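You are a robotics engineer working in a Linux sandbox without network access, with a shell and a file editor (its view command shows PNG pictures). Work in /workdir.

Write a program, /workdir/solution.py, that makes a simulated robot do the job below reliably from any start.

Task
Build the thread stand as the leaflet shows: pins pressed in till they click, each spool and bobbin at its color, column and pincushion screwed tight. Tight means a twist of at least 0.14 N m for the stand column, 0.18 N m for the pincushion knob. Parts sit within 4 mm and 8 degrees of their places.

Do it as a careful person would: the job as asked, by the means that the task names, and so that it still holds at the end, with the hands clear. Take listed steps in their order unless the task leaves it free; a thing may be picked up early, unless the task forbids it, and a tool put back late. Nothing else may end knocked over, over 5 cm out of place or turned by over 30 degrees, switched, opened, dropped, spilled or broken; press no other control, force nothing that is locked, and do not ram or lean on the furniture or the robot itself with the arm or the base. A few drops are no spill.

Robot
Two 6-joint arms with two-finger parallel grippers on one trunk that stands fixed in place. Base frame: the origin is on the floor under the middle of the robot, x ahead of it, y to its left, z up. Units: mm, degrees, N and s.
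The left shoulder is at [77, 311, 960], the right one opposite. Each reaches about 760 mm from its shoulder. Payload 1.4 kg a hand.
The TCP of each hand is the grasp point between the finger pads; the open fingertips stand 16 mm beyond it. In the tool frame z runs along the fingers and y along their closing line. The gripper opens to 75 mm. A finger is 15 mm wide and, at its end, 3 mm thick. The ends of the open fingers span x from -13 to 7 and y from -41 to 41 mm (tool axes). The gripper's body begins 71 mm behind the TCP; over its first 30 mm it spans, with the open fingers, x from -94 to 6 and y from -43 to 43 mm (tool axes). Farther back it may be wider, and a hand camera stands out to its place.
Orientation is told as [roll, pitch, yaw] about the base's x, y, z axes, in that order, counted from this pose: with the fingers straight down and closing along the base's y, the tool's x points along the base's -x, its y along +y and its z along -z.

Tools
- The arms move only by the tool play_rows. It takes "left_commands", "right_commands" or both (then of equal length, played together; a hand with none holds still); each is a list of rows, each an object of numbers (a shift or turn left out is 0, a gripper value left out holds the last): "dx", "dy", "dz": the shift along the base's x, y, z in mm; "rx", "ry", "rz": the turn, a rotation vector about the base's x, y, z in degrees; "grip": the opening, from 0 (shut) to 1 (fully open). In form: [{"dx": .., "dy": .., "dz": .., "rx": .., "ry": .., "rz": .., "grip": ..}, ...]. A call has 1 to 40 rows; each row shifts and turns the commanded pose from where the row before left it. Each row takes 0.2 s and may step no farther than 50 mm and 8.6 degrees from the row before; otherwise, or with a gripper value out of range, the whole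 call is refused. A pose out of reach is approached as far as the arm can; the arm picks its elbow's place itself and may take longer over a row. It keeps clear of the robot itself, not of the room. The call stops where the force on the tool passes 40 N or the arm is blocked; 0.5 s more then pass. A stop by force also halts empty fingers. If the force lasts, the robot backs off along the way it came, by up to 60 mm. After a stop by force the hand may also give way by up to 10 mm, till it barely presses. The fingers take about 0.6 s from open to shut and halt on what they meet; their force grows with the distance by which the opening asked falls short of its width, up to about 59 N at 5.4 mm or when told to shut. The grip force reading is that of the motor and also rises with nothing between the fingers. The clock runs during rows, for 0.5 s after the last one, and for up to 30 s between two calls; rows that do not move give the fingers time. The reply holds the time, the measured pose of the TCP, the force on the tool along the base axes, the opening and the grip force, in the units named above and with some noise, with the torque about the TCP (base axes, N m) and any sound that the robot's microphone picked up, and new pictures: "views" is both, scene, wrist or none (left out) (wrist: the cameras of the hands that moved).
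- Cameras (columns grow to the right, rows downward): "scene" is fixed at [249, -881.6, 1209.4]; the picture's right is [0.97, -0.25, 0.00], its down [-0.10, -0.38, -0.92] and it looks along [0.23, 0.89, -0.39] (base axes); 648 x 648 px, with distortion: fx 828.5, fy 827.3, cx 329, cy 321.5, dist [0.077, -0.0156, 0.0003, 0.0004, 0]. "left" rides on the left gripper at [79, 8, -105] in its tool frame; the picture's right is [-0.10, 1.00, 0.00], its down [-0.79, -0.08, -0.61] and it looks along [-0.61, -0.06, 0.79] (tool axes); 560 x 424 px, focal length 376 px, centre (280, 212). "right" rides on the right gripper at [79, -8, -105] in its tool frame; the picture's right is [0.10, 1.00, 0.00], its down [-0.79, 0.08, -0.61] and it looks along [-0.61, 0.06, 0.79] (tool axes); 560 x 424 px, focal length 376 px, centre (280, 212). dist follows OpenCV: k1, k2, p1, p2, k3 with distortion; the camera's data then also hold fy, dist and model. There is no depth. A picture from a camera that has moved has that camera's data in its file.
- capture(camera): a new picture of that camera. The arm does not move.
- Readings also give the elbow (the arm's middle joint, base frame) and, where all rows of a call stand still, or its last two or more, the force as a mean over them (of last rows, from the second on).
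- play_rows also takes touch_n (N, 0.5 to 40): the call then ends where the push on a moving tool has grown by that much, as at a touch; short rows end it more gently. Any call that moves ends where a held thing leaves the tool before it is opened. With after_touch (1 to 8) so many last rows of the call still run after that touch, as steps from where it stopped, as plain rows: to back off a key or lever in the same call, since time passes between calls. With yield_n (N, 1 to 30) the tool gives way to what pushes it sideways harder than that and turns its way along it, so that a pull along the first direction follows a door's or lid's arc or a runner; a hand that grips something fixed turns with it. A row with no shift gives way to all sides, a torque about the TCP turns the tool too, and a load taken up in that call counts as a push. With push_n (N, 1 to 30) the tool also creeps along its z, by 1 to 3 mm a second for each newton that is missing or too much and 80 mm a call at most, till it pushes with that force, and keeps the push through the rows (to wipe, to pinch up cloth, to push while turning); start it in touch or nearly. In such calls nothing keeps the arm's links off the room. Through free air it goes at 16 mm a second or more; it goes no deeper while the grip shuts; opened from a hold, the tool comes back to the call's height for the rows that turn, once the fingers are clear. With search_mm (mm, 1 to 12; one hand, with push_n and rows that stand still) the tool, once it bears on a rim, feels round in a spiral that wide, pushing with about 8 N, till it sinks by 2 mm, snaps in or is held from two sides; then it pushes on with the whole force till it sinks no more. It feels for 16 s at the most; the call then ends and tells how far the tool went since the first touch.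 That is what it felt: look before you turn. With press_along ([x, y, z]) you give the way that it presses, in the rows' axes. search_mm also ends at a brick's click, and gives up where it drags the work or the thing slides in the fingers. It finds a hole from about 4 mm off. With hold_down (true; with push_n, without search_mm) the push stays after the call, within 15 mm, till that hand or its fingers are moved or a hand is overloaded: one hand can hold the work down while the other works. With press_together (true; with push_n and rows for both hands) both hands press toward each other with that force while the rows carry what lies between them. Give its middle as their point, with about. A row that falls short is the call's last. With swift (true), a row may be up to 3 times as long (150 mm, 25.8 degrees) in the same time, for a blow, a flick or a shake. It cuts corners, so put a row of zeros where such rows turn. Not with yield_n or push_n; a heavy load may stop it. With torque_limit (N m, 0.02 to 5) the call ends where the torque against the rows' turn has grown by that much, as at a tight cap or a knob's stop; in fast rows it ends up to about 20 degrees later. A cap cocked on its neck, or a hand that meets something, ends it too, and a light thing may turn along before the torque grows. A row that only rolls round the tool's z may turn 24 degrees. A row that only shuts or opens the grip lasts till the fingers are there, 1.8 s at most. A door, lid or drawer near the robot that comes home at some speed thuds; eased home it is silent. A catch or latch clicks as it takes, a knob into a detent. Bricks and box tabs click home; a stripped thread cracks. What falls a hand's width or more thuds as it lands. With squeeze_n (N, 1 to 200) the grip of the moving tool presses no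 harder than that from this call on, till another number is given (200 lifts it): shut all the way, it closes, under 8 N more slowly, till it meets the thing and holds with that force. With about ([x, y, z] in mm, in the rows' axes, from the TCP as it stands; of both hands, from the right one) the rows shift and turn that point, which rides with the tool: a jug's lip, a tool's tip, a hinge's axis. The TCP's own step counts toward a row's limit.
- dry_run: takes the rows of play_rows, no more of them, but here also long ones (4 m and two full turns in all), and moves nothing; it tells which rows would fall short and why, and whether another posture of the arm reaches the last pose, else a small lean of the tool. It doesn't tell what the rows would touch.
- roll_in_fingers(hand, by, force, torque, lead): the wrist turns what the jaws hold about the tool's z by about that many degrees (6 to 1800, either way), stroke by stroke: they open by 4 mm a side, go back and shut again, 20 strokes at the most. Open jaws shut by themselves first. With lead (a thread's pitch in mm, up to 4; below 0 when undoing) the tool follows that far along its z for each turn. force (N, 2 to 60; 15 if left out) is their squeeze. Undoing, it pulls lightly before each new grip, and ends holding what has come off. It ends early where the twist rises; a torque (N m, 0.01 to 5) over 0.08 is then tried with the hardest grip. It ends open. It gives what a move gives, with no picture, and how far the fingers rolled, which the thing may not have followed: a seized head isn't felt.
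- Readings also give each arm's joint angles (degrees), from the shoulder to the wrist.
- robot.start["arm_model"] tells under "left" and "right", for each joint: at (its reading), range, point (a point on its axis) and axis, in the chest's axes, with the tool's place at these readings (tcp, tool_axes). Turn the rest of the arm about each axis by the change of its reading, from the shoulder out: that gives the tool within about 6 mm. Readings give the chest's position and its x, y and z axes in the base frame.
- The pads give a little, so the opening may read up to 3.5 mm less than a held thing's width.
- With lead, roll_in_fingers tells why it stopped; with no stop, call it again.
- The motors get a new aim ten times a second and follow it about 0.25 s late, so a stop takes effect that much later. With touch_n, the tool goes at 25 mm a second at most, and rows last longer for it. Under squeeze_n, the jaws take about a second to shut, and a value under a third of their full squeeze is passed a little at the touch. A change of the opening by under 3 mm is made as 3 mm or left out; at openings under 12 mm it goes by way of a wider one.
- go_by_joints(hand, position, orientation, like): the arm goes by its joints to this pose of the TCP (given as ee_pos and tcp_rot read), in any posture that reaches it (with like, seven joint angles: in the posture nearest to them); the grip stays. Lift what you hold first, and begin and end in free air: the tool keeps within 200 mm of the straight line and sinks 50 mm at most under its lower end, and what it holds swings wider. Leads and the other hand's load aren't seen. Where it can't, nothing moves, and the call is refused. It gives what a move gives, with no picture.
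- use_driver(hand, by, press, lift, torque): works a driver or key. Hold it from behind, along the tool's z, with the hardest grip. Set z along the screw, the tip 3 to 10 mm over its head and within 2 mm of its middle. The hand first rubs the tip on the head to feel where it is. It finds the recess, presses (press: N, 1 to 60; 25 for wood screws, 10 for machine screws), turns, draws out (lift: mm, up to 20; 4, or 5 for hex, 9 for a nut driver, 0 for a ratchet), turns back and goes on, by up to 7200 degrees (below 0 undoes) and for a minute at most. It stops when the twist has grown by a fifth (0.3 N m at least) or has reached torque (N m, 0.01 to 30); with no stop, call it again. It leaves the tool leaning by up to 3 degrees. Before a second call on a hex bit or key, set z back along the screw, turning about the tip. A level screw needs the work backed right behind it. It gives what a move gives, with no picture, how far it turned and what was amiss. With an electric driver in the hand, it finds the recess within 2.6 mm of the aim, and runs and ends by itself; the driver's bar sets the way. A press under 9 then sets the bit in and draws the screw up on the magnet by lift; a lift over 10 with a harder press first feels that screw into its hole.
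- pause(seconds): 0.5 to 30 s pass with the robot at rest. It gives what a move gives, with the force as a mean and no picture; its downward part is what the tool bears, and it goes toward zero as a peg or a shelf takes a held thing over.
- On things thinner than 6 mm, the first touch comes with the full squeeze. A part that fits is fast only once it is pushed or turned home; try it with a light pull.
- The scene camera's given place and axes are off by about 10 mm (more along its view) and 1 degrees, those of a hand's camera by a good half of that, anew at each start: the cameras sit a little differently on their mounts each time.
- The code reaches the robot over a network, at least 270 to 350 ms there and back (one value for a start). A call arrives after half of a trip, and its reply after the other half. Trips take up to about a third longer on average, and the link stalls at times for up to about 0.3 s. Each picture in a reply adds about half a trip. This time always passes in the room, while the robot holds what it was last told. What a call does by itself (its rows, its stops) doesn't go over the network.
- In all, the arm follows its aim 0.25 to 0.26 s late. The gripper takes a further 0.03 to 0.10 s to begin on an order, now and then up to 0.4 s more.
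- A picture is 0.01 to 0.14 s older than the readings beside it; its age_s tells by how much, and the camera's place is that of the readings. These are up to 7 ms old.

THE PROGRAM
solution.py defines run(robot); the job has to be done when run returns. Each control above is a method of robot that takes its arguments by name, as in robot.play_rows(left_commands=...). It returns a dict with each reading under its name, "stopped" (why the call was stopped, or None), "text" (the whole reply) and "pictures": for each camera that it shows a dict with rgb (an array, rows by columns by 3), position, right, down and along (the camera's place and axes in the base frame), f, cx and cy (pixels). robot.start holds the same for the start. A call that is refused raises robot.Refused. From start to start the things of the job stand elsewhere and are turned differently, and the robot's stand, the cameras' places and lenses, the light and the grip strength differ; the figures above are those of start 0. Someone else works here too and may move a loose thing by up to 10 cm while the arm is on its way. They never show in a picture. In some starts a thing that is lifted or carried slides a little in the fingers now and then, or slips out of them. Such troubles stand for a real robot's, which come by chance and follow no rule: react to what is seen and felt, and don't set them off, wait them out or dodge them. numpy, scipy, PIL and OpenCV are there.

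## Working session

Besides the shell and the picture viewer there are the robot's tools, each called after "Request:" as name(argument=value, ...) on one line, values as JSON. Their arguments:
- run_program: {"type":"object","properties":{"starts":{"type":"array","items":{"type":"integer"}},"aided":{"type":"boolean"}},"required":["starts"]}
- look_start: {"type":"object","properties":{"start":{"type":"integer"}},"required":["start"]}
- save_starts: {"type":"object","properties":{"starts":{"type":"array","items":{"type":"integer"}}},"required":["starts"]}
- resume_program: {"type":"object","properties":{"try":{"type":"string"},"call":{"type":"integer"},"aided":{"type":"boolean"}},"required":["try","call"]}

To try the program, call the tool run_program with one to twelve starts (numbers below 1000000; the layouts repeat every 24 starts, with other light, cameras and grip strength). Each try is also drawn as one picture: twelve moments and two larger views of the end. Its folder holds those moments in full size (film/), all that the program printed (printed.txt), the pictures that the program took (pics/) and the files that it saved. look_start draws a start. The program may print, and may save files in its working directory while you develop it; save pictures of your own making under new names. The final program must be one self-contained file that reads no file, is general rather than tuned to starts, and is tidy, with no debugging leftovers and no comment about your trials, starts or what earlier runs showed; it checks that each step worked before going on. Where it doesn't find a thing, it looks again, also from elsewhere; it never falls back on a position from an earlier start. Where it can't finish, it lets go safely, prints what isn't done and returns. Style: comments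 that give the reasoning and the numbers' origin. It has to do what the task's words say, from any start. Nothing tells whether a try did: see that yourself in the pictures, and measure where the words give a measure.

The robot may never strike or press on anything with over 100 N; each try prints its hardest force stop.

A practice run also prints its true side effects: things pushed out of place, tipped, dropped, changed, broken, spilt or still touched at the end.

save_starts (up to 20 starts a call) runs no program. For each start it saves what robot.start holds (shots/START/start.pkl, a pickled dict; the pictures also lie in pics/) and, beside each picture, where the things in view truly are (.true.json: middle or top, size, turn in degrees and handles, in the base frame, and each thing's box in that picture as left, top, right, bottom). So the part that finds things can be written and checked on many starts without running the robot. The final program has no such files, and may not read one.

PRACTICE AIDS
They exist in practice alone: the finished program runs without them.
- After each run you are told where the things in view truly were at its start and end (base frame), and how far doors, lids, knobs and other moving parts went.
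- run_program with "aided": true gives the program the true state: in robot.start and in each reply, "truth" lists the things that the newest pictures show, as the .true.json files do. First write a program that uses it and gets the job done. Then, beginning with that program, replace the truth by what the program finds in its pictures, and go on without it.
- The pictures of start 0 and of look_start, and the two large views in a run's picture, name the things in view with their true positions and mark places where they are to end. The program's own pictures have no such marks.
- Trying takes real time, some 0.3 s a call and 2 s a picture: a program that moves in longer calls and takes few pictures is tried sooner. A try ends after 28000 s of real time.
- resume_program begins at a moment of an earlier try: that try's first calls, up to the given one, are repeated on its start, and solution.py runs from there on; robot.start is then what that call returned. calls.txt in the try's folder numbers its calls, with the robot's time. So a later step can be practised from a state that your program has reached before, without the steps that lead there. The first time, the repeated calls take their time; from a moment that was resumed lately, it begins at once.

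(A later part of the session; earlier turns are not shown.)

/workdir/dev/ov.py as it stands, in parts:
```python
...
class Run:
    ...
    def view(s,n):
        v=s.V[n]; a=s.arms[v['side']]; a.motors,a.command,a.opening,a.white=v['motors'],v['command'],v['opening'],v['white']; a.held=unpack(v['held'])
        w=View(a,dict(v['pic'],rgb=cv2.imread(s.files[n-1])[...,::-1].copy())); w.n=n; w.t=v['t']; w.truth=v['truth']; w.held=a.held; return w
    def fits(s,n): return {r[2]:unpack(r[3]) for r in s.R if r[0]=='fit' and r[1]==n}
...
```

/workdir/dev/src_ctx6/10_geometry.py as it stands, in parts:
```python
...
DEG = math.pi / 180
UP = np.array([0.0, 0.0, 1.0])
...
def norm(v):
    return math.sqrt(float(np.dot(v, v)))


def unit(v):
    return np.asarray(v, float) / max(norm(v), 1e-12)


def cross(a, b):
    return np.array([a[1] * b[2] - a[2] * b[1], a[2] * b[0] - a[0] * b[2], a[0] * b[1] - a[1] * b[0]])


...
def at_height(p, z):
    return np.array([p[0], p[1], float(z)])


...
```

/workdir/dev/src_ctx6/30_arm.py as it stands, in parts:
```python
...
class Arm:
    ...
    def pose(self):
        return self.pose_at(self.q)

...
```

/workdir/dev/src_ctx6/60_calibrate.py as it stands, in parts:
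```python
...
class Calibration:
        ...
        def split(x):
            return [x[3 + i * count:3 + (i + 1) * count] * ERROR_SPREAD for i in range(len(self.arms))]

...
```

View /workdir/dev/m.png

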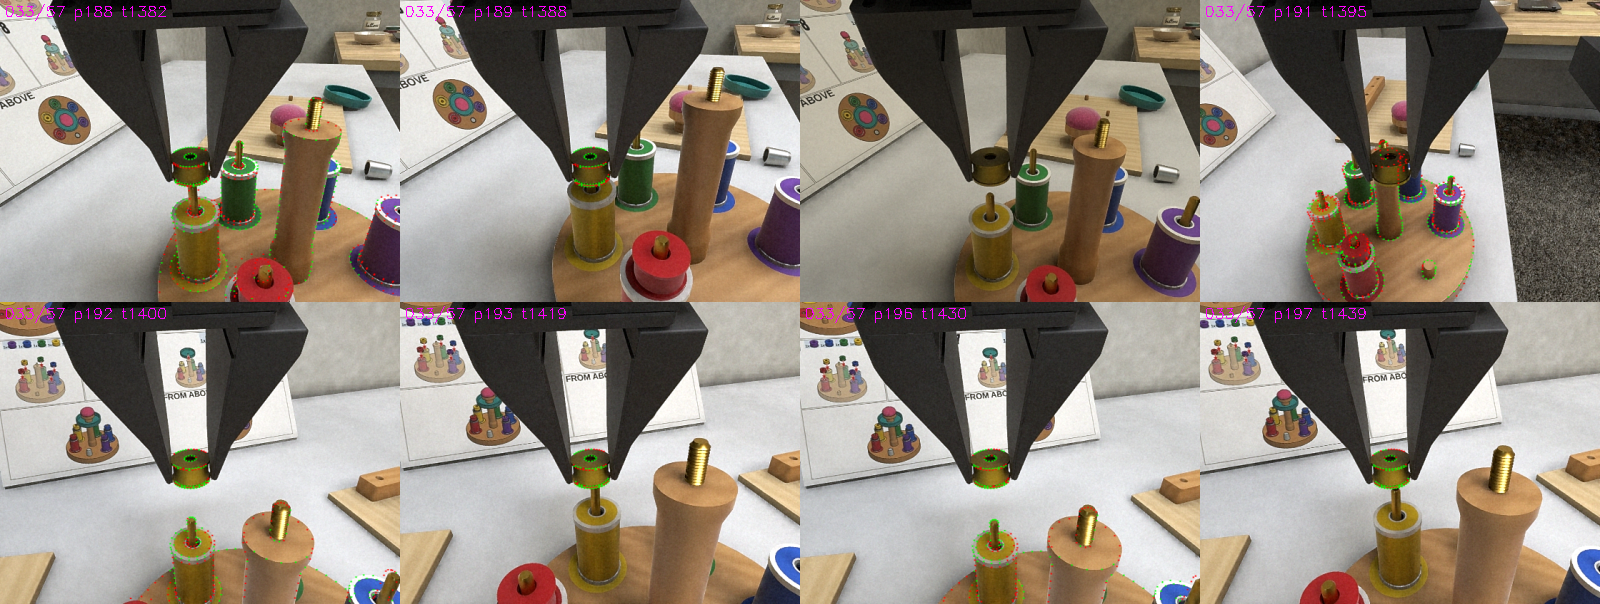

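```bash
cd /workdir && cat src/40_view.py
```

```text
# ---------------------------------------------------------------------------
# Pictures
# ---------------------------------------------------------------------------

(RED, YELLOW, GREEN, BLUE, PURPLE, TEAL, PINK,
 WOOD, BOARD, BRASS, PALE, DARK, GREY_SPOT, WARM_SPOT, HIDDEN) = (1 << i for i in range(15))
# Hue (degrees), saturation and brightness of each material, with the table as white.
MATERIALS = {RED: (350, 16, .5, 1, .12, 9), YELLOW: (41, 62, .5, 1, .2, 9),
             GREEN: (85, 155, .28, 1, .1, 9), BLUE: (205, 238, .36, 1, .1, 9),
             PURPLE: (252, 310, .28, 1, .1, 9), TEAL: (160, 200, .2, 1, .1, 9),
             PINK: (322, 354, .3, .72, .15, 9), WOOD: (20, 36, .38, .8, .18, 9),
             BOARD: (30, 44, .2, .47, .4, 9), BRASS: (28, 60, .56, 1, .1, 9),
             PALE: (0, 360, 0, .2, .35, 9), DARK: (0, 360, 0, 1, 0, .33)}


class View:
    """A picture from a hand camera, with the arm's readings when it was taken."""

    def __init__(self, arm, picture):
        self.arm, self.opening = arm, arm.opening
        self.motors, self.going = arm.motors, arm.going
        self.f, self.centre = picture["f"], np.array([picture["cx"], picture["cy"]]) - 0.5
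        self.image = self.balanced(picture["rgb"])
        hue, saturation, value = cv2.split(cv2.cvtColor(cv2.GaussianBlur(self.image, (0, 0), 0.7),
                                                        cv2.COLOR_RGB2HSV))
        self.labels = np.zeros(hue.shape, np.uint16)
        for bit, (h0, h1, s0, s1, v0, v1) in MATERIALS.items():
            in_hue = (hue >= h0) & (hue <= h1) if h0 < h1 else (hue >= h0) | (hue <= h1)
            self.labels[in_hue & (saturation >= s0) & (saturation <= s1) & (value >= v0) & (value <= v1)] |= bit
        self.mark_spots(hue, saturation, value)
        self.bars = self.edge_maps()
        self.place()

    def mark_spots(self, hue, saturation, value):
        """Bare metal has no steady colour, but it stands out from what is round it."""
        small = np.clip(self.image[::2, ::2] * 170, 0, 255).astype(np.uint8)
        contrast = self.image - cv2.resize(cv2.medianBlur(small, 25), hue.shape[::-1]) / np.float32(170)
        grey = ((saturation < 0.12) & (value > 0.6)).astype(np.float32)
        table = (cv2.blur(grey * value, (61, 61)) + 0.05) / (cv2.blur(grey, (61, 61)) + 0.05)
        unlike_table = (abs(value - table) > 0.13) | (saturation > 0.1)
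        self.labels[(abs(contrast).max(2) > 0.11) & (saturation < 0.25) & unlike_table] |= GREY_SPOT
        self.labels[(contrast[..., 2] < -0.12) & (saturation > 0.35) & (hue > 25) & (hue < 60)] |= WARM_SPOT

    def edge_maps(self):
        """How clearly an edge runs through each pixel (0 to 255), for 8 directions of its normal."""
        soft = cv2.GaussianBlur(self.image, (0, 0), 0.9)
        x, y = cv2.Sobel(soft, -1, 1, 0) / 8, cv2.Sobel(soft, -1, 0, 1) / 8
        plain, slanted = (x * x - y * y).sum(2), 2 * (x * y).sum(2)
        slopes = np.sqrt(np.maximum([plain * math.cos(a) + slanted * math.sin(a)
                                     for a in np.arange(8) * math.pi / 4], 0))
        # The grain of a picture gives slopes of up to about 0.008.
        slopes = np.maximum(slopes - 0.008, 0)
        return (255 * slopes / (slopes + 0.025)).astype(np.uint8)

    def balanced(self, rgb):
        """Scale the channels so that the table, which is bright and nearly grey, is 1."""
        some = rgb[::4, ::4].reshape(-1, 3).astype(np.float32) + 1
        some = some[some[:, 1] > 0.55 * np.percentile(some[:, 1], 90)]
        red, blue = np.log(some[:, [0, 2]] / some[:, 1:2]).T
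        grey = some[(abs(red) < 0.2) & (blue > -0.27) & (blue < 0.25)]
        if len(grey) > 1200 or self.arm.white is None:
            self.arm.white = np.median(grey if len(grey) else some, axis=0)
        return rgb.astype(np.float32) / self.arm.white

    def camera(self, errors):
        """The tool's and the camera's poses under a calibration."""
        p, R = self.arm.pose_at(self.motors + errors[BACKLASH] * self.going, errors)
        shift, axes = self.arm.lens(errors)
        return (p, R), (p + R @ shift, R @ axes)

    def place(self):
        """Take up the arm's present calibration, and blank out the hand and the border."""
        self.tool, (self.eye, self.axes) = self.camera(self.arm.errors)
        p, R = self.tool
        hand = np.zeros(self.labels.shape, np.uint8)
        pieces = [np.vstack([finger_corners(cut, self.opening, side) for cut in pair])
                  for side in (-1, 1) for pair in zip(FINGER_CUTS, FINGER_CUTS[1:])]
        x, z = CARRIAGE_EDGE
        pieces.append(np.array([(x, y, depth) for y in (-80, 80) for depth in (z, -110)]))
        for piece in pieces:
            hull = cv2.convexHull(self.project(p + piece @ R.T).round().astype(np.int32))
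            cv2.fillConvexPoly(hand, hull, 1)
        hand[[0, -1]] = hand[:, [0, -1]] = 1
        self.labels &= HIDDEN - 1
        self.labels[cv2.dilate(hand, np.ones((5, 5), np.uint8)) > 0] |= HIDDEN

    def project(self, points):
        local = (points - self.eye) @ self.axes
        return local[..., :2] / np.maximum(local[..., 2:], 1.0) * self.f + self.centre

    def labels_at(self, pixels):
        rows, columns = self.labels.shape
        return self.labels[np.clip(pixels[..., 1] + 0.5, 0, rows - 1).astype(int),
                           np.clip(pixels[..., 0] + 0.5, 0, columns - 1).astype(int)]

    def trace(self, outline):
        """An outline's pixels and outward normals.

        An outline holds points, their tangents, a way into the material on one side,
        that material, and the one on the other side (0: any other).
        """
        points, tangents, inward = outline[:3]
        pixels = self.project(points)
        along = self.project(points + 0.1 * tangents) - pixels
        normals = along[:, ::-1] * [1, -1] / (np.hypot(*along.T)[:, None] + 1e-9)
        normals[((self.project(points + 0.1 * inward) - pixels) * normals).sum(1) > 0] *= -1
        return pixels, normals

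    def match(self, outline, shifts):
        """For each shift in pixels, how well each point of an outline agrees with the picture.

        An edge with the right material inside counts up to 1, a bare spot -0.25, and
        a point out of sight nothing.
        """
        pixels, normals = self.trace(outline)
        rows, columns = self.labels.shape
        spots = pixels[:, None] + shifts
        u, v = np.clip(spots + 0.5, 0, [columns - 1, rows - 1]).astype(int).transpose(2, 0, 1)
        direction = np.round(np.arctan2(normals[:, 1], normals[:, 0]) * 8 / math.pi).astype(int) % 8
        inner = self.labels_at(spots - 2 * normals[:, None]) & outline[3][:, None] > 0
        agreement = self.bars[direction[:, None], v, u] * np.where(inner, 1.25, 0.4) / 255 - 0.25
        return np.where(self.labels[v, u] & HIDDEN, 0, agreement)

    def agreement(self, outline):
        return self.match(outline, np.zeros((1, 2))).sum()

    def edges(self, outline, reach):
        """Look for each point of an outline along its normal, up to `reach` pixels off.

        Returns which points are in sight, how sure each find is (0 to 1), the normals
        and the pixels found.
        """
        inner, outer = outline[3:]
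        pixels, normals = self.trace(outline)
        # Half-pixel steps; 6 more at each end for telling the materials.
        offsets = np.arange(-2 * reach - 6, 2 * reach + 7) / 2
        lines = (pixels[:, None] + normals[:, None] * offsets[:, None]).astype(np.float32)
        # Three lines side by side even out the grain.
        aside = (normals[:, None, ::-1] * [1.2, -1.2]).astype(np.float32)
        colours = sum(cv2.remap(self.image, lines + k * aside, None, cv2.INTER_LINEAR, borderMode=cv2.BORDER_REPLICATE)
                      for k in (-1, 0, 1)) / 3
        labels = self.labels_at(lines)
        count = len(offsets) - 12

        def share(mask, *shifts):
            return sum(mask[:, 6 + s:6 + s + count].astype(np.float32) for s in shifts) / len(shifts)

        is_inner = (labels & inner[:, None]) > 0
        is_outer = np.where(outer[:, None] > 0, (labels & outer[:, None]) > 0, ~is_inner)
        hidden = (labels & HIDDEN) > 0
        slope = np.zeros(labels.shape, np.float32)
        slope[:, 1:-1] = np.sqrt(((colours[:, 2:] - colours[:, :-2]) ** 2).sum(2))
        peaks = np.zeros_like(hidden)
        peaks[:, 1:-1] = (slope[:, 1:-1] >= slope[:, 2:]) & (slope[:, 1:-1] > slope[:, :-2])
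        sure = share(peaks, 0) * np.clip(share(slope, 0) / 0.035 - 0.5, 0, 1) * (share(hidden, -2, 0, 2) == 0)
        sure *= 0.3 + 0.7 * share(is_inner, -3, -4, -6)
        merit = sure * np.sqrt(share(slope, 0)) * (0.4 + 0.6 * share(is_outer, 3, 4, 6))
        best = (merit * (1 - 0.5 * (offsets[6:-6] / reach) ** 2)).argmax(1)
        index = np.arange(len(pixels))
        # The edge lies at the middle of the slope's hump.
        near = best[:, None] + np.arange(3, 10)
        hump = np.maximum(slope[index[:, None], near] - 0.55 * slope[index, best + 6][:, None], 0) + 1e-9
        found_at = (hump * offsets[near]).sum(1) / hump.sum(1)
        in_sight = ~hidden[:, len(offsets) // 2]
        return in_sight, in_sight * sure[index, best], normals, pixels + normals * found_at[:, None]
```

```bash
cd /workdir/dev && for s in 26 36 39 57 28; do echo -n "$s: "; awk '/=====/{n=$5" "$6} /  base \[/{ for(i=1;i<=NF;i++) if($i ~ /^s0\./){v=substr($i,2)}; k=n; if(!(k in mn)){o[++c]=k; mn[k]=9}; if(v<mn[k])mn[k]=v; sm[k]+=v; ct[k]++} END{for(i=1;i<=c;i++) printf "%s %.2f/%.2f; ", substr(o[i],1,1) substr(o[i],index(o[i]," ")+1,3), mn[o[i]], sm[o[i]]/ct[o[i]]; print ""}' ../runs/033_start$s/out.txt; done; python ov.py 033_start57 '[188,192]' 2 800
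```

```text
26: c 0.71/0.85; p 0.67/0.79; rspo 0.73/0.78; yspo 0.65/0.69; gspo 0.49/0.61; bspo 0.58/0.67; pspo 0.57/0.64; rbob 0.56/0.61; ybob 0.53/0.56; gbob 0.49/0.56; bbob 0.48/0.54; pbob 0.52/0.54; t 0.42/0.47; d 0.59/0.61; p 0.55/0.58;   0.59/0.62; 
36: c 0.59/0.84; p 0.65/0.77; rspo 0.74/0.78; yspo 0.46/0.57; gspo 0.51/0.66; bspo 0.60/0.62; pspo 0.60/0.62; rbob 0.50/0.53; ybob 0.47/0.50; gbob 0.43/0.48; bbob 0.45/0.52; pbob 0.49/0.53; t 0.44/0.55; d 0.55/0.57; p 0.51/0.57;   0.54/0.60; 
39: c 0.56/0.81; p 0.67/0.78; rspo 0.74/0.78; yspo 0.69/0.75; gspo 0.60/0.62; bspo 0.58/0.60; pspo 0.51/0.55; rbob 0.53/0.55; ybob 0.48/0.51; gbob 0.47/0.51; bbob 0.49/0.54; pbob 0.52/0.57; t 0.56/0.60; d 0.46/0.48; p 0.46/0.53;   0.59/0.59; 
57: c 0.73/0.83; p 0.66/0.77; rspo 0.79/0.82; yspo 0.60/0.71; gspo 0.60/0.65; bspo 0.56/0.59; pspo 0.55/0.57; rbob 0.47/0.48; ybob 0.43/0.51; 
28: c 0.76/0.86; p 0.62/0.83; rspo 0.69/0.76; yspo 0.54/0.61; gspo 0.57/0.66; bspo 0.47/0.55; pspo 0.42/0.62; 
```

View /workdir/dev/m.png

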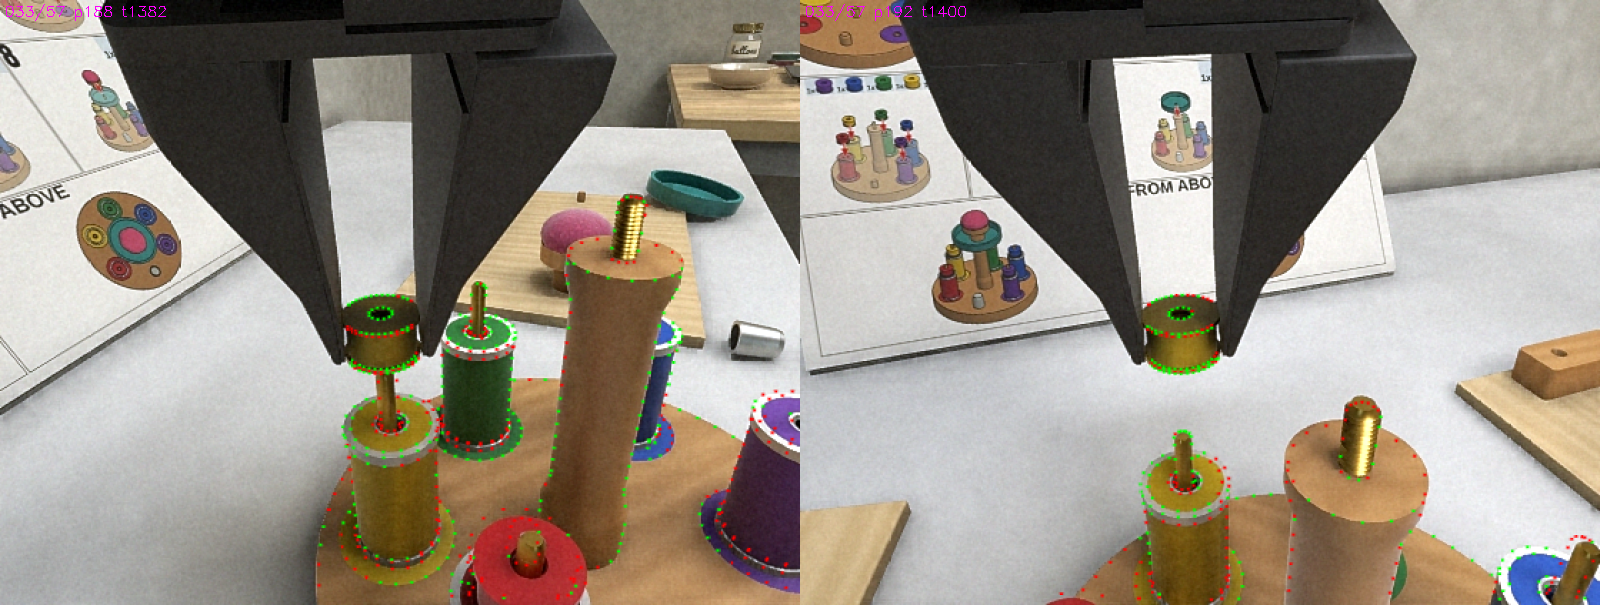

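```bash
cd /workdir && awk '/===== pin$/{f=1} f' runs/033_start28/out.txt | grep -v -E "  base \[|refit|! (advance|insert|sink_and|feel)" | cut -c6-175 | sed -n '1,88p'; cd dev; python ov.py 033_start28 '[84,85,86,88,90,92,94,96,97,99,101,102]' 6 266 110
```

```text
c200 p60 ===== pin
c203 p62 inspect pin [ 480.3 -219.4  798.6] -> pin [ 481.3 -221.   798.6] t0 s0.74 e118 cpu1
c203 p62 route right lean18 d0 az-1 c0.0 -> right lean18 d0 az73 c0.0 [359.3 -70.4 798. ] t0 SEAT cpu3
c208 p64   settle 1.1 in 1
c209 p64   close 3.8 57.3
c210 p65   held d [0.  0.1 0. ] turn [-0.1 -0.   0. ] s0.94 e39  w 3.8
c211 p66   held d [-0.1  0.1  0.2] turn [-0.  -0.3  0. ] s0.86 e36  w 3.8
c214 p66   settle 1.3 in 2
c220 p66   sink 16.5: [ -6.1  -3.8 -14.1] in 6 F [-3.3 -0.9  5.4]
c221 p67   held d [-0.7  0.1 -0.1] turn [-0.2 -1.3  0.1] s0.90 e37  w 3.8
c221 p67   depth 3.3 bel 768.3 true 772.0 t4
c221 p67   held d [-0.1  0.   0.4] turn [-0.1 -0.3  0. ] s0.87 e35  w 3.8
c221 p67   bears pin 3.3
c228 p67   settle 0.2 in 5
c229 p68   held d [-0.4  0.2  0.1] turn [ 0.1 -1.1 -0. ] s0.92 e37  w 3.8
c239 p68   settle 1.3 in 10
c240 p69   held d [-0.8  0.2 -0.1] turn [ 0.2 -1.8 -0. ] s0.88 e34  w 3.8
c242 p69   settle 0.5 in 2
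c243 p70   held d [-1.   0.2 -0.2] turn [ 0. -2.  0.] s0.90 e35  w 3.8
c248 p70   sink 10.1: [-3.1 -2.6 -9.7] in 5 F [-1.6 -1.1  4. ]
c249 p71   held d [-1.1  0.1 -0.7] turn [-0. -2.  0.] s0.89 e34  w 3.8
c249 p71   depth 3.0 bel 768.8 true 772.0 t3
c250 p71     push 3 [-1.6 -2.4  7.5] [ 0.1  0.  -0.6] F [-1.1 -1.8 11.3]
c251 p71     push 6 [-1.8 -2.2  6.8] [-0.1 -0.1 -0.5] F [-0.8 -2.3 14.5]
c252 p71     push 9 [-2.1 -1.8  6.3] [-0.  -0.1 -0.2] F [-1.2 -1.3 18. ]
c253 p71     push 12 [-2.3 -1.2  5.5] [0.  0.  0.2] F [-1.2 -2.4 19.6]
c254 p71     push 15 [-2.6 -1.4  4.9] [-0.   0.2  0.3] F [-0.3 -0.9 22.6]
c255 p71     push 15 [-0.3 -1.3  8.3] [ 0.  -0.3  0.4] F [ 0.1 -0.7  2.7]
c255 p71 press False 6 F [ 0.1 -0.7  2.7]
c255 p71   lowered False 3.3 bel 768.5 true 772.0 t4
c256 p72   held d [-1.1  0.2 -0.3] turn [-0.2 -2.3  0.1] s0.87 e33  w 3.8
c256 p72   held d [-0.1  0.   0.5] turn [-0.  -0.4  0. ] s0.84 e32  w 3.8
c256 p72   bears pin 4.0
c259 p72   settle 0.7 in 1
c260 p73   held d [-0.2  0.1  0.6] turn [ 0.1 -0.7 -0. ] s0.84 e32  w 3.8
c266 p73   sink 9.5: [-5.  -2.3 -8.4] in 6 F [-2.6 -2.3  8.3]
c267 p74   held d [-0.4  0.1  0.1] turn [ 0.1 -1.  -0. ] s0.88 e33  w 3.8
c267 p74   depth 1.2 bel 770.4 true 772.0 t7
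c268 p74     push 3 [-4.7  0.1  9.2] [ 0.1  0.8 -0.5] F [ 0.8  1.1 14.9]
c269 p74     push 6 [-5.4 -0.3  8.6] [ 0.1  0.8 -0.3] F [-3.3  1.6 16.9]
c270 p74     push 9 [-5.8 -0.3  7.8] [ 0.2  0.9 -0.4] F [-0.8 -0.1 17.9]
c271 p74     push 12 [-6.4 -0.1  7.3] [ 0.2  1.  -0.3] F [-0.5 -0.2 22.5]
c272 p74     push 15 [-6.8 -0.2  6.6] [ 0.4  1.2 -0.3] F [-2.   1.2 23.8]
c273 p74     push 15 [-3.7 -1.3 10.3] [ 0.6  1.  -0.7] F [-0.8  1.2  6.1]
c273 p74 press False 6 F [-0.8  1.2  6.1]
c273 p74   lowered False 1.3 bel 770.3 true 772.0 t6
c274 p75   held d [-0.5  0.1 -0.1] turn [-0.1 -1.1  0. ] s0.87 e33  w 3.8
c274 p75   held d [-0.   0.   0.3] turn [-0.  -0.2  0. ] s0.88 e33  w 3.8
c274 p75   bears pin 1.7
c277 p75   settle 0.7 in 1
c278 p76   held d [-0.2  0.   0.7] turn [-0.2 -0.9  0.1] s0.85 e32  w 3.8
c288 p76   settle 2.6 in 10
c289 p77   held d [-0.5  0.1  0.6] turn [-0.1 -1.5  0. ] s0.88 e32  w 3.8
c299 p77   settle 2.6 in 10
c300 p78   held d [-0.7  0.   0.1] turn [-0.3 -1.9  0.1] s0.93 e34  w 3.8
c311 p78   settle 4.4 in 10
c312 p79   held d [-0.9  0.   0.2] turn [-0.3 -2.5  0.1] s0.85 e31  w 3.8
c315 p79   sink 10.2: [-1.1  0.3 -1.4] in 3 F [-4.7 -4.2  6.2]
c316 p80   held d [-1.1 -0.   0. ] turn [-0.7 -2.8  0.2] s0.85 e31  w 3.8
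c316 p80   depth -6.3 bel 778.2 true 782.0 t10
c324 p80   settle 0.5 in 6
c325 p81   held d [-1.3  0.1 -0.1] turn [-0.3 -3.4  0.1] s0.84 e30  w 3.8
c326 p81   settle 0.5 in 1
c327 p82   held d [-1.4  0.1 -0.1] turn [-0.5 -3.6  0.1] s0.82 e29  w 3.8
c333 p82   sink 9.5: [-2.7 -5.4 -6.1] in 6 F [-3.2 -3.1  6.3]
c334 p83   held d [-1.6  0.1 -0.5] turn [-0.5 -4.1  0.2] s0.85 e29  w 3.8
c334 p83   depth -0.6 bel 772.2 true 778.0 t11
c336 p83   settle 0.6 in 1
c337 p84   held d [-1.6  0.2 -0.6] turn [-0.3 -4.3  0.1] s0.88 e30  w 3.8
c339 p84   settle 0.6 in 2
c340 p85   held d [-1.7  0.2 -0.8] turn [-0.4 -4.5  0.1] s0.91 e31  w 3.8
c347 p85   sink 9.8: [-5.3 -3.3 -4.7] in 7 F [-1.9 -3.4  6.4]
c348 p86   held d [-1.9  0.1 -0.9] turn [-0.7 -4.9  0.2] s0.87 e29  w 3.8
c348 p86   depth -1.3 bel 773.3 true 780.0 t11
c359 p86   settle 0.8 in 10
c360 p87   held d [-2.3  0.2 -1.8] turn [-0.5 -5.6  0.2] s0.94 e30  w 3.8
c370 p87   settle 1.0 in 10
c371 p88   held d [-2.7  0.2 -2. ] turn [-0.7 -6.5  0.2] s0.96 e31  w 3.8
c381 p88   settle 1.1 in 10
c382 p89   held d [-2.6  0.1 -2. ] turn [-0.8 -6.3  0.2] s0.87 e28  w 3.8
c392 p89   settle 1.1 in 10
c393 p90   held d [-3.4  0.2 -3. ] turn [-0.8 -8.1  0.3] s0.93 e28  w 3.8
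c397 p90   sink 12.2: [-3.1 -0.7 -2.6] in 4 F [-3.3 -3.2  5.4]
c398 p91   held d [-3.6 -0.1 -3. ] turn [-1.6 -8.7  0.4] s0.89 e26  w 3.8
c398 p91   depth -6.7 bel 778.2 true 788.0 t11
c410 p91   settle 18.5 in 10
c411 p92   held d [-3.6  0.4 -2. ] turn [ -0.5 -11.2   0.2] s0.84 e24  w 3.8
c422 p92   settle 16.3 in 10
```

View /workdir/dev/m.png

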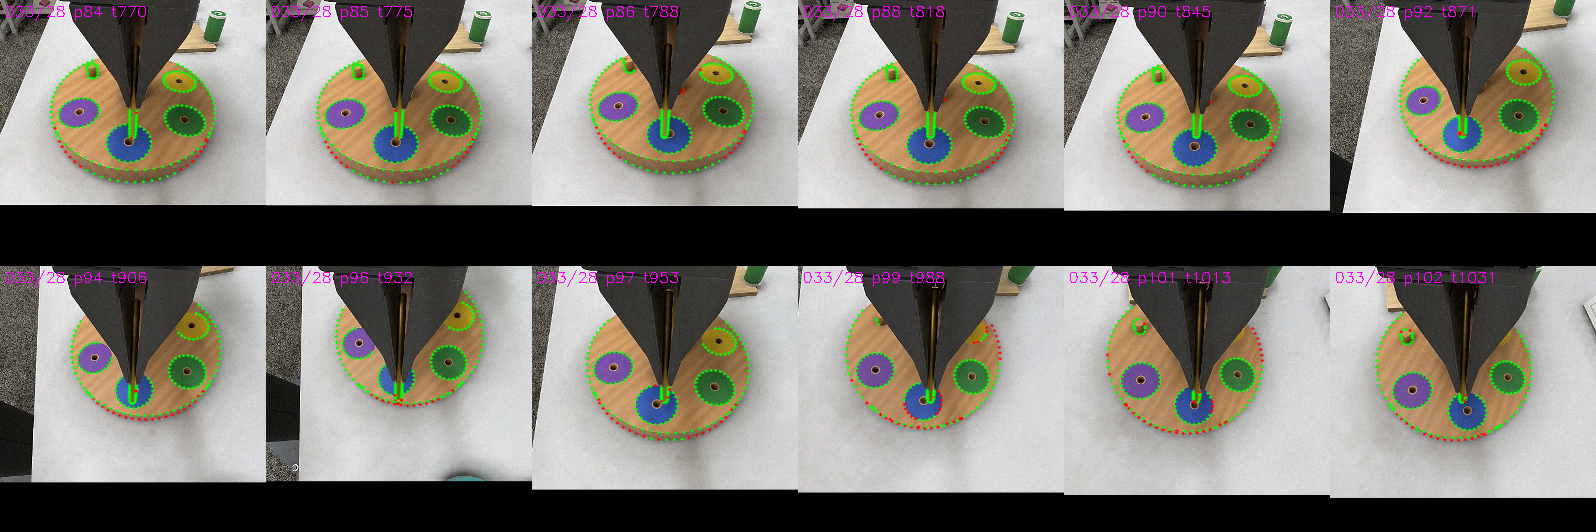

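```bash
cd /workdir/dev && cat > t1.py <<'EOF'
"""t1.py run ids: believed held part vs truth, both relative to the base, in heading frame (fwd=away from camera, side, up)"""
from ov import *
TN={'spool':'embroidery spool','bobbin':'bobbin','dish':'notions dish','thimble':'thimble','pin':'spool pin','column':'stand column','pincushion':'pincushion knob'}
np.set_printoptions(precision=1,suppress=True,linewidth=200)
def cmp(r,n):
    F=r.fits(n); v=r.V.get(n)
    if not v or 'held' not in F or 'base' not in F or not v['truth']: return
    h,b=F['held'],F['base']; T=v['truth']; tb=[x for x in T if 'base' in x['name']]
    L=[x for x in T if x['name']==TN[h.shape.name.split()[-1]] and norm(x['centre']-h.p)<30]
    if not tb or not L: return
    t=min(L,key=lambda x:norm(x['centre']-h.p)); w=r.view(n) if 0 else None
    a=r.arms[v['side']]; a.motors,a.command=v['motors'],v['command']; p,R=a.pose(); f=unit(at_height(-R[:,0],0)); M=np.array([f,cross(UP,f),UP])
    return h,b,t,tb[0],M,R
if __name__=='__main__':
    r=Run(sys.argv[1]); first=True
    for n in eval(sys.argv[2]):
        if not (c:=cmp(r,n)): continue
        h,b,t,tb,M,R=c
        if first: print(t); first=False
        print(n,'err(bel-true)',M@((h.p-b.p)-(np.array(t['centre'])-[*tb['centre'][:2],762.0])),'bel tilt',M[:2]@h.axis/DEG,'true',t['tilt'],t['foot_top_z'],'lean %.1f'%(math.asin(R[2,0])/-DEG))
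EOF
python t1.py 033_start28 'range(64,93)'
```

```text
{'name': 'spool pin', 'centre': [370.0, -70.0, 836.0], 'size': [5.0, 5.0, 75.0], 'yaw': 164.0, 'tilt': 0, 'foot_top_z': [798.0, 873.0]}
66 err(bel-true) [ 1.   0.1 -2.1] bel tilt [-0.3 -0.2] true 0 [798.0, 873.0] lean 17.7
67 err(bel-true) [-1.6 -0.3 -0.5] bel tilt [ 1.1 -3.3] true 4 [772.0, 847.0] lean 15.2
68 err(bel-true) [-1.3  0.2 -0.4] bel tilt [-1.3 -0. ] true 1 [779.0, 854.0] lean 16.8
69 err(bel-true) [-1.3 -0.4 -2.1] bel tilt [-2.2  0.1] true 1 [780.0, 855.0] lean 16.9
70 err(bel-true) [-0.9  0.4 -2. ] bel tilt [-2.2 -0.2] true 1 [780.0, 856.0] lean 16.7
71 err(bel-true) [-1.1  0.2 -2.1] bel tilt [-0.9 -1.1] true 3 [772.0, 847.0] lean 15.5
72 err(bel-true) [-3.3 -0.2 -0.6] bel tilt [-0.9 -0.5] true 4 [772.0, 847.0] lean 14.8
73 err(bel-true) [-3.6  0.  -0.7] bel tilt [-0.9 -0. ] true 5 [778.0, 853.0] lean 14.5
74 err(bel-true) [-3.4  0.1 -0.2] bel tilt [ 0.6 -1.6] true 7 [772.0, 847.0] lean 12.7
75 err(bel-true) [-4.9  0.2  0.7] bel tilt [-0.8 -1.8] true 6 [772.0, 847.0] lean 13.7
76 err(bel-true) [-4.6  0.3 -0.3] bel tilt [-0.7 -0.6] true 7 [780.0, 855.0] lean 13.0
77 err(bel-true) [-3.5  1.  -2.1] bel tilt [-1. -0.] true 7 [781.0, 856.0] lean 12.7
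78 err(bel-true) [-4.1  0.1 -2.5] bel tilt [-0.9 -1. ] true 8 [782.0, 857.0] lean 12.2
79 err(bel-true) [-3.8  0.6 -2.9] bel tilt [ 0.2 -0.5] true 10 [782.0, 857.0] lean 10.5
80 err(bel-true) [-3.7 -0.1 -3.7] bel tilt [ 0.1 -1.2] true 10 [782.0, 857.0] lean 10.2
81 err(bel-true) [-3.   0.2 -4.5] bel tilt [-1.2  0.1] true 10 [782.0, 857.0] lean 11.0
82 err(bel-true) [-3.6  0.2 -4.6] bel tilt [-1.5 -0.3] true 10 [782.0, 857.0] lean 11.1
83 err(bel-true) [-3.1  0.6 -4.4] bel tilt [-0.8 -1.8] true 11 [778.0, 853.0] lean 9.8
84 err(bel-true) [-3.4 -0.3 -4.6] bel tilt [-2.6 -0.4] true 9 [783.0, 858.0] lean 11.5
85 err(bel-true) [-3.  -0.6 -5.2] bel tilt [-2.7 -0.5] true 9 [783.0, 858.0] lean 11.4
86 err(bel-true) [-3.3 -0.  -5.7] bel tilt [-1.7 -1.9] true 11 [780.0, 855.0] lean 10.0
87 err(bel-true) [-3.8  0.4 -6. ] bel tilt [-3.9 -0.8] true 10 [785.0, 860.0] lean 11.4
88 err(bel-true) [-3.3  0.3 -7.8] bel tilt [-4.7 -1.4] true 10 [786.0, 861.0] lean 11.4
89 err(bel-true) [-4.  -0.  -8.7] bel tilt [-4.2 -1.8] true 10 [787.0, 862.0] lean 11.1
90 err(bel-true) [-2.7 -0.1 -9.2] bel tilt [-6.1 -1.6] true 10 [789.0, 864.0] lean 11.1
91 err(bel-true) [-2.9  0.1 -9.6] bel tilt [-5.9 -3.5] true 11 [788.0, 863.0] lean 10.4
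92 err(bel-true) [ -6.7   1.7 -10.7] bel tilt [ 4.6 -5.2] true 24 [805.0, 876.0] lean -2.7
```

```bash
cd /workdir && wc -l src/*.py && cat src/85_handle.py
```

```text
   162 src/10_geometry.py
    56 src/20_hand.py
   272 src/30_arm.py
   167 src/40_view.py
   248 src/50_things.py
    35 src/55_shapes.py
   120 src/60_calibrate.py
   211 src/70_table.py
   351 src/75_plan.py
   208 src/80_look.py
   192 src/85_handle.py
   404 src/90_build.py
  2426 total


# ---------------------------------------------------------------------------
# Handling: picking up, carrying, setting down
# ---------------------------------------------------------------------------

# The fingers' squeeze (N; 200 lifts the limit). Plastic parts need little, while the
# smooth thimble would swing between the pads.
SQUEEZES, LIGHT_SQUEEZE = {PIN: 200, COLUMN: 200, CUSHION: 200, STUD: 200, THIMBLE: 35}, 18


def hand_for(held, R, target, rise=0.0):
    """The pose, turned as little as can be from R, that brings a held part to a target."""
    R = swing(R @ held.axis, target.axis) @ R
    return target.p + rise * UP - R @ held.p, R


class Hands(Eyes):
    def __init__(self, robot):
        super().__init__(robot)
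        # The grasp in use, and how the part sat in it when that was last known well.
        self.grasp = self.gripped = None

    def hover(self, arm, p, R, point, gap=6, within=0.7, tries=10):
        """Bring a point of the hand a gap short of a pose, on the way that the shoulder alone
        would take it down. Returns whether the hand had to move."""
        slopes = jacobian(arm.q)
        down = unit(slopes[:3, 1] + cross(slopes[3:, 1], R @ point))
        p = p + gap * down / down[2]
        off = arm.settle(p, R, within, point, loose=down, tries=0)
        if off < 1.25 * within:
            return False
        if off > 3:
            arm.line(p, R, 25, free=False)
        arm.settle(p, R, within, point, loose=down, tries=tries)
        return True

    def reach(self, hold, thing, views=()):
        """Lower the open fingers round a thing, checking on the way that it is still there."""
        arm, grasp = hold.arm, hold.grasp
        arm.grip(grasp.opening)
        views = [view for view in views if view.arm is arm]
        views.append(self.go(arm, arm.joints_for(*grasp.hand(hold.thing, hold.rise))))
        spun = hold.thing
        for rise in (7, 0):
            if self.refit(spun, views[-1:]).support < 0.35:
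                raise Trouble(f"the {thing.shape.name} is not where it was")
            spun = self.refit(spun, views)
            if rise:
                arm.line(*grasp.hand(spun, rise), 50, views="wrist")
                views.append(arm.view())
        if thing.shape is PIN and abs(thing.axis[2]) < 0.5:
            # A lying pin is caught only by fingers that touch the ground.
            self.hover(arm, *grasp.hand(spun), grasp.pad, within=1.4)
            arm.sink(10, 1.5)
        else:
            arm.line(*grasp.hand(spun), 20)
            arm.settle(*grasp.hand(spun), within=1.6, point=grasp.pad, tries=6)
        return spun

    def close(self, arm, grasp, shape):
        arm.grip(0, squeeze_n=SQUEEZES.get(shape, LIGHT_SQUEEZE))
        # The pads give by up to 3.5 mm.
        if not max(grasp.width - 4.5, 0.8) < arm.opening < grasp.width + 2.5:
            arm.grip(grasp.opening)
            raise Trouble(f"the fingers did not close on the {shape.name}")

    def pick(self, hold, thing, views):
        arm, grasp = hold.arm, hold.grasp
        spun = self.reach(hold, thing, views)
        held = spun.relative(*arm.pose())
        self.close(arm, grasp, thing.shape)
        # Closing centres the part between the pads and squares it with them.
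        planned = grasp.part(thing.shape)
        held.p[1] = planned.p[1]
        held.R = swing(held.axis, held.axis * [1, 0, 1]) @ held.R
        arm.held, self.gripped, self.grasp = held, held, grasp
        self.table.take(thing)
        p, R = arm.pose()
        arm.line(p + hold.rise * UP, R, 35, free=False, views="wrist")
        self.sight_held(arm.view(), carried=True)

    def has_dropped(self, arm):
        return arm.opening < max(self.grasp.width - 6, 0.8)

    def sight_held(self, view, carried=False):
        """Bring the held part's pose in the tool frame up to date with a picture, and return it.

        One picture tells little of its distance, so that stays near what was known before.
        After a carry, or if it fits badly, it may have slid down or tipped.
        """
        arm, (p, R) = view.arm, view.tool
        guess, pivot = self.gripped.carried(p, R), p + R @ self.grasp.pad
        if self.has_dropped(arm):
            raise Trouble(f"the {guess.shape.name} has slipped out of the fingers")

        def fitted(thing, start=None):
            return fit(thing, [view], (0.6, 0.6, 1.5), (2, 2, 2), (6, 4, 3, 2), pivot=pivot, start=start)

        def slid(thing):
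            """The thing slid to where its foot's outline fits clearly better, if there is such a place."""
            outline, slides = thing.outline(view), np.outer(np.arange(-28, 21) / 2, UP)
            foot = (outline[0] - thing.at(0)) @ thing.axis < 4
            scores = view.match([column[foot] for column in outline],
                                view.project(thing.at(0) + slides) - view.project(thing.at(0))).sum(0) / max(foot.sum(), 1)
            clearly = scores.max() > max(0.35, scores[26:31].max() + 0.2)
            return thing.carried(slides[scores.argmax()], np.eye(3)) if clearly else thing

        seen = steady = fitted(guess, arm.held.carried(p, R))
        if carried and (lower := slid(steady)) is not steady:
            seen = max(fitted(lower), steady, key=lambda thing: thing.support - 0.05 * (thing is steady))
        if seen.support < 0.5:
            # It swings freely about the line between the pads, and rocks a little across it.
            tipped = [slid(guess.relative(pivot, np.eye(3)).carried(pivot, turn(R @ [rock, tilt, 0] * DEG)))
                      for tilt in range(-42, 43, 6) for rock in (-6, -3, 0, 3, 6)]
            tipped.sort(key=lambda thing: -view.agreement(thing.outline(view)))
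            seen = max([seen, *map(fitted, tipped[:8])], key=lambda thing: thing.support + 0.15 * (thing is seen))
        if seen.support < 0.3:
            raise Trouble(f"the {guess.shape.name} does not show between the fingers")
        arm.held = seen.relative(p, R)
        if seen is not steady:
            self.gripped = arm.held
        return arm.held

    def carry(self, hold):
        """Bring the held part over its destination. Returns the hand's turn there and its picture."""
        arm = hold.arm
        planned = self.grasp.part(arm.held.shape)
        if norm(arm.held.p - planned.p) > 4 or angle(arm.held.axis, planned.axis) > 6 * DEG:
            hold = self.planner.hold(arm, self.grasp.as_seen(arm.held), hold.thing, hold.rise)
            if hold is None:
                raise Trouble(f"the {arm.held.shape.name} sits too badly in the fingers")
        p, R = hand_for(arm.held, hold.grasp.hand(hold.thing)[1], hold.thing, hold.rise)
        return hold, R, self.go(arm, arm.joints_for(p, R, spare=3 * DEG))

    def let_go(self, arm, rise):
        arm.relax()
        arm.grip(self.grasp.opening)
        arm.held = None
        self.withdraw(arm, rise)

    def withdraw(self, arm, rise):
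        """Go straight up as far as the arm reaches, and the rest by the shoulder."""
        (p, R), straight = arm.pose(), rise
        while straight > 5 and arm.joints_for(p + straight * UP, R, spare=3 * DEG) is None:
            straight -= 5
        if straight > 5:
            arm.line(p + straight * UP, R, 50, views="wrist")
        if straight < rise:
            arm.rise(rise - straight)

    def put(self, hold):
        """Set the held part down on bare ground."""
        arm = hold.arm
        hold, R, view = self.carry(hold)
        # A part that the picture does not show is still set down, by what was known of it.
        with contextlib.suppress(Trouble):
            self.sight_held(view, carried=True)
        held, rest = arm.held, hold.thing
        if self.has_dropped(arm):
            raise Trouble(f"the {held.shape.name} has slipped out of the fingers")
        arm.line(*hand_for(held, R, rest, 5), 35, free=False)
        arm.sink(held.carried(*arm.pose()).p[2] - rest.p[2] + 1.5, 2.5)
        left = held.carried(*arm.pose())
        # A part that leans on its rim rights itself.
        self.table.loose.append(left if left.axis[2] < 0.7 else resting(left.shape, left.at(0), self.table.grounds(left.p)[-1]))
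        self.let_go(arm, hold.rise)

    def put_aside(self, arm):
        """Set the held part down in any way that the grasp allows. A pin that is stood up will topple."""
        grasp, thing = self.grasp.as_seen(arm.held), arm.held.carried(*arm.pose())
        tilts = (90 * DEG, 0) if thing.shape is PIN else (0, 90 * DEG)
        for tilt, place in itertools.product((*tilts, angle(thing.axis, UP)), self.planner.free_places(arm, thing, 8)):
            holds = [self.planner.hold(arm, grasp, resting(thing.shape, place, place[2], tilt, bearing * DEG))
                     for bearing in range(0, 360 if tilt else 1, 45)]
            if any(holds):
                self.grasp = grasp
                return self.put(min(filter(None, holds), key=lambda hold: hold.cost))
        raise Trouble(f"there is no room to set the {thing.shape.name} down")

    def recover(self):
        """After trouble: get the hands clear, and find out where things are."""
        for arm in self.arms:
            if arm.held and self.has_dropped(arm):
                # It has fallen, most likely not far from here.
                self.table.loose.append(resting(arm.held.shape, arm.pose()[0], TABLE))
                arm.held = None
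            for _ in range(4):
                if self.planner.leeway(arm, arm.q, arm.opening, arm.held) < 10:
                    (self.let_go if self.grasp and not arm.held else self.withdraw)(arm, 30)
        if self.base_lost:
            self.find_base()
```

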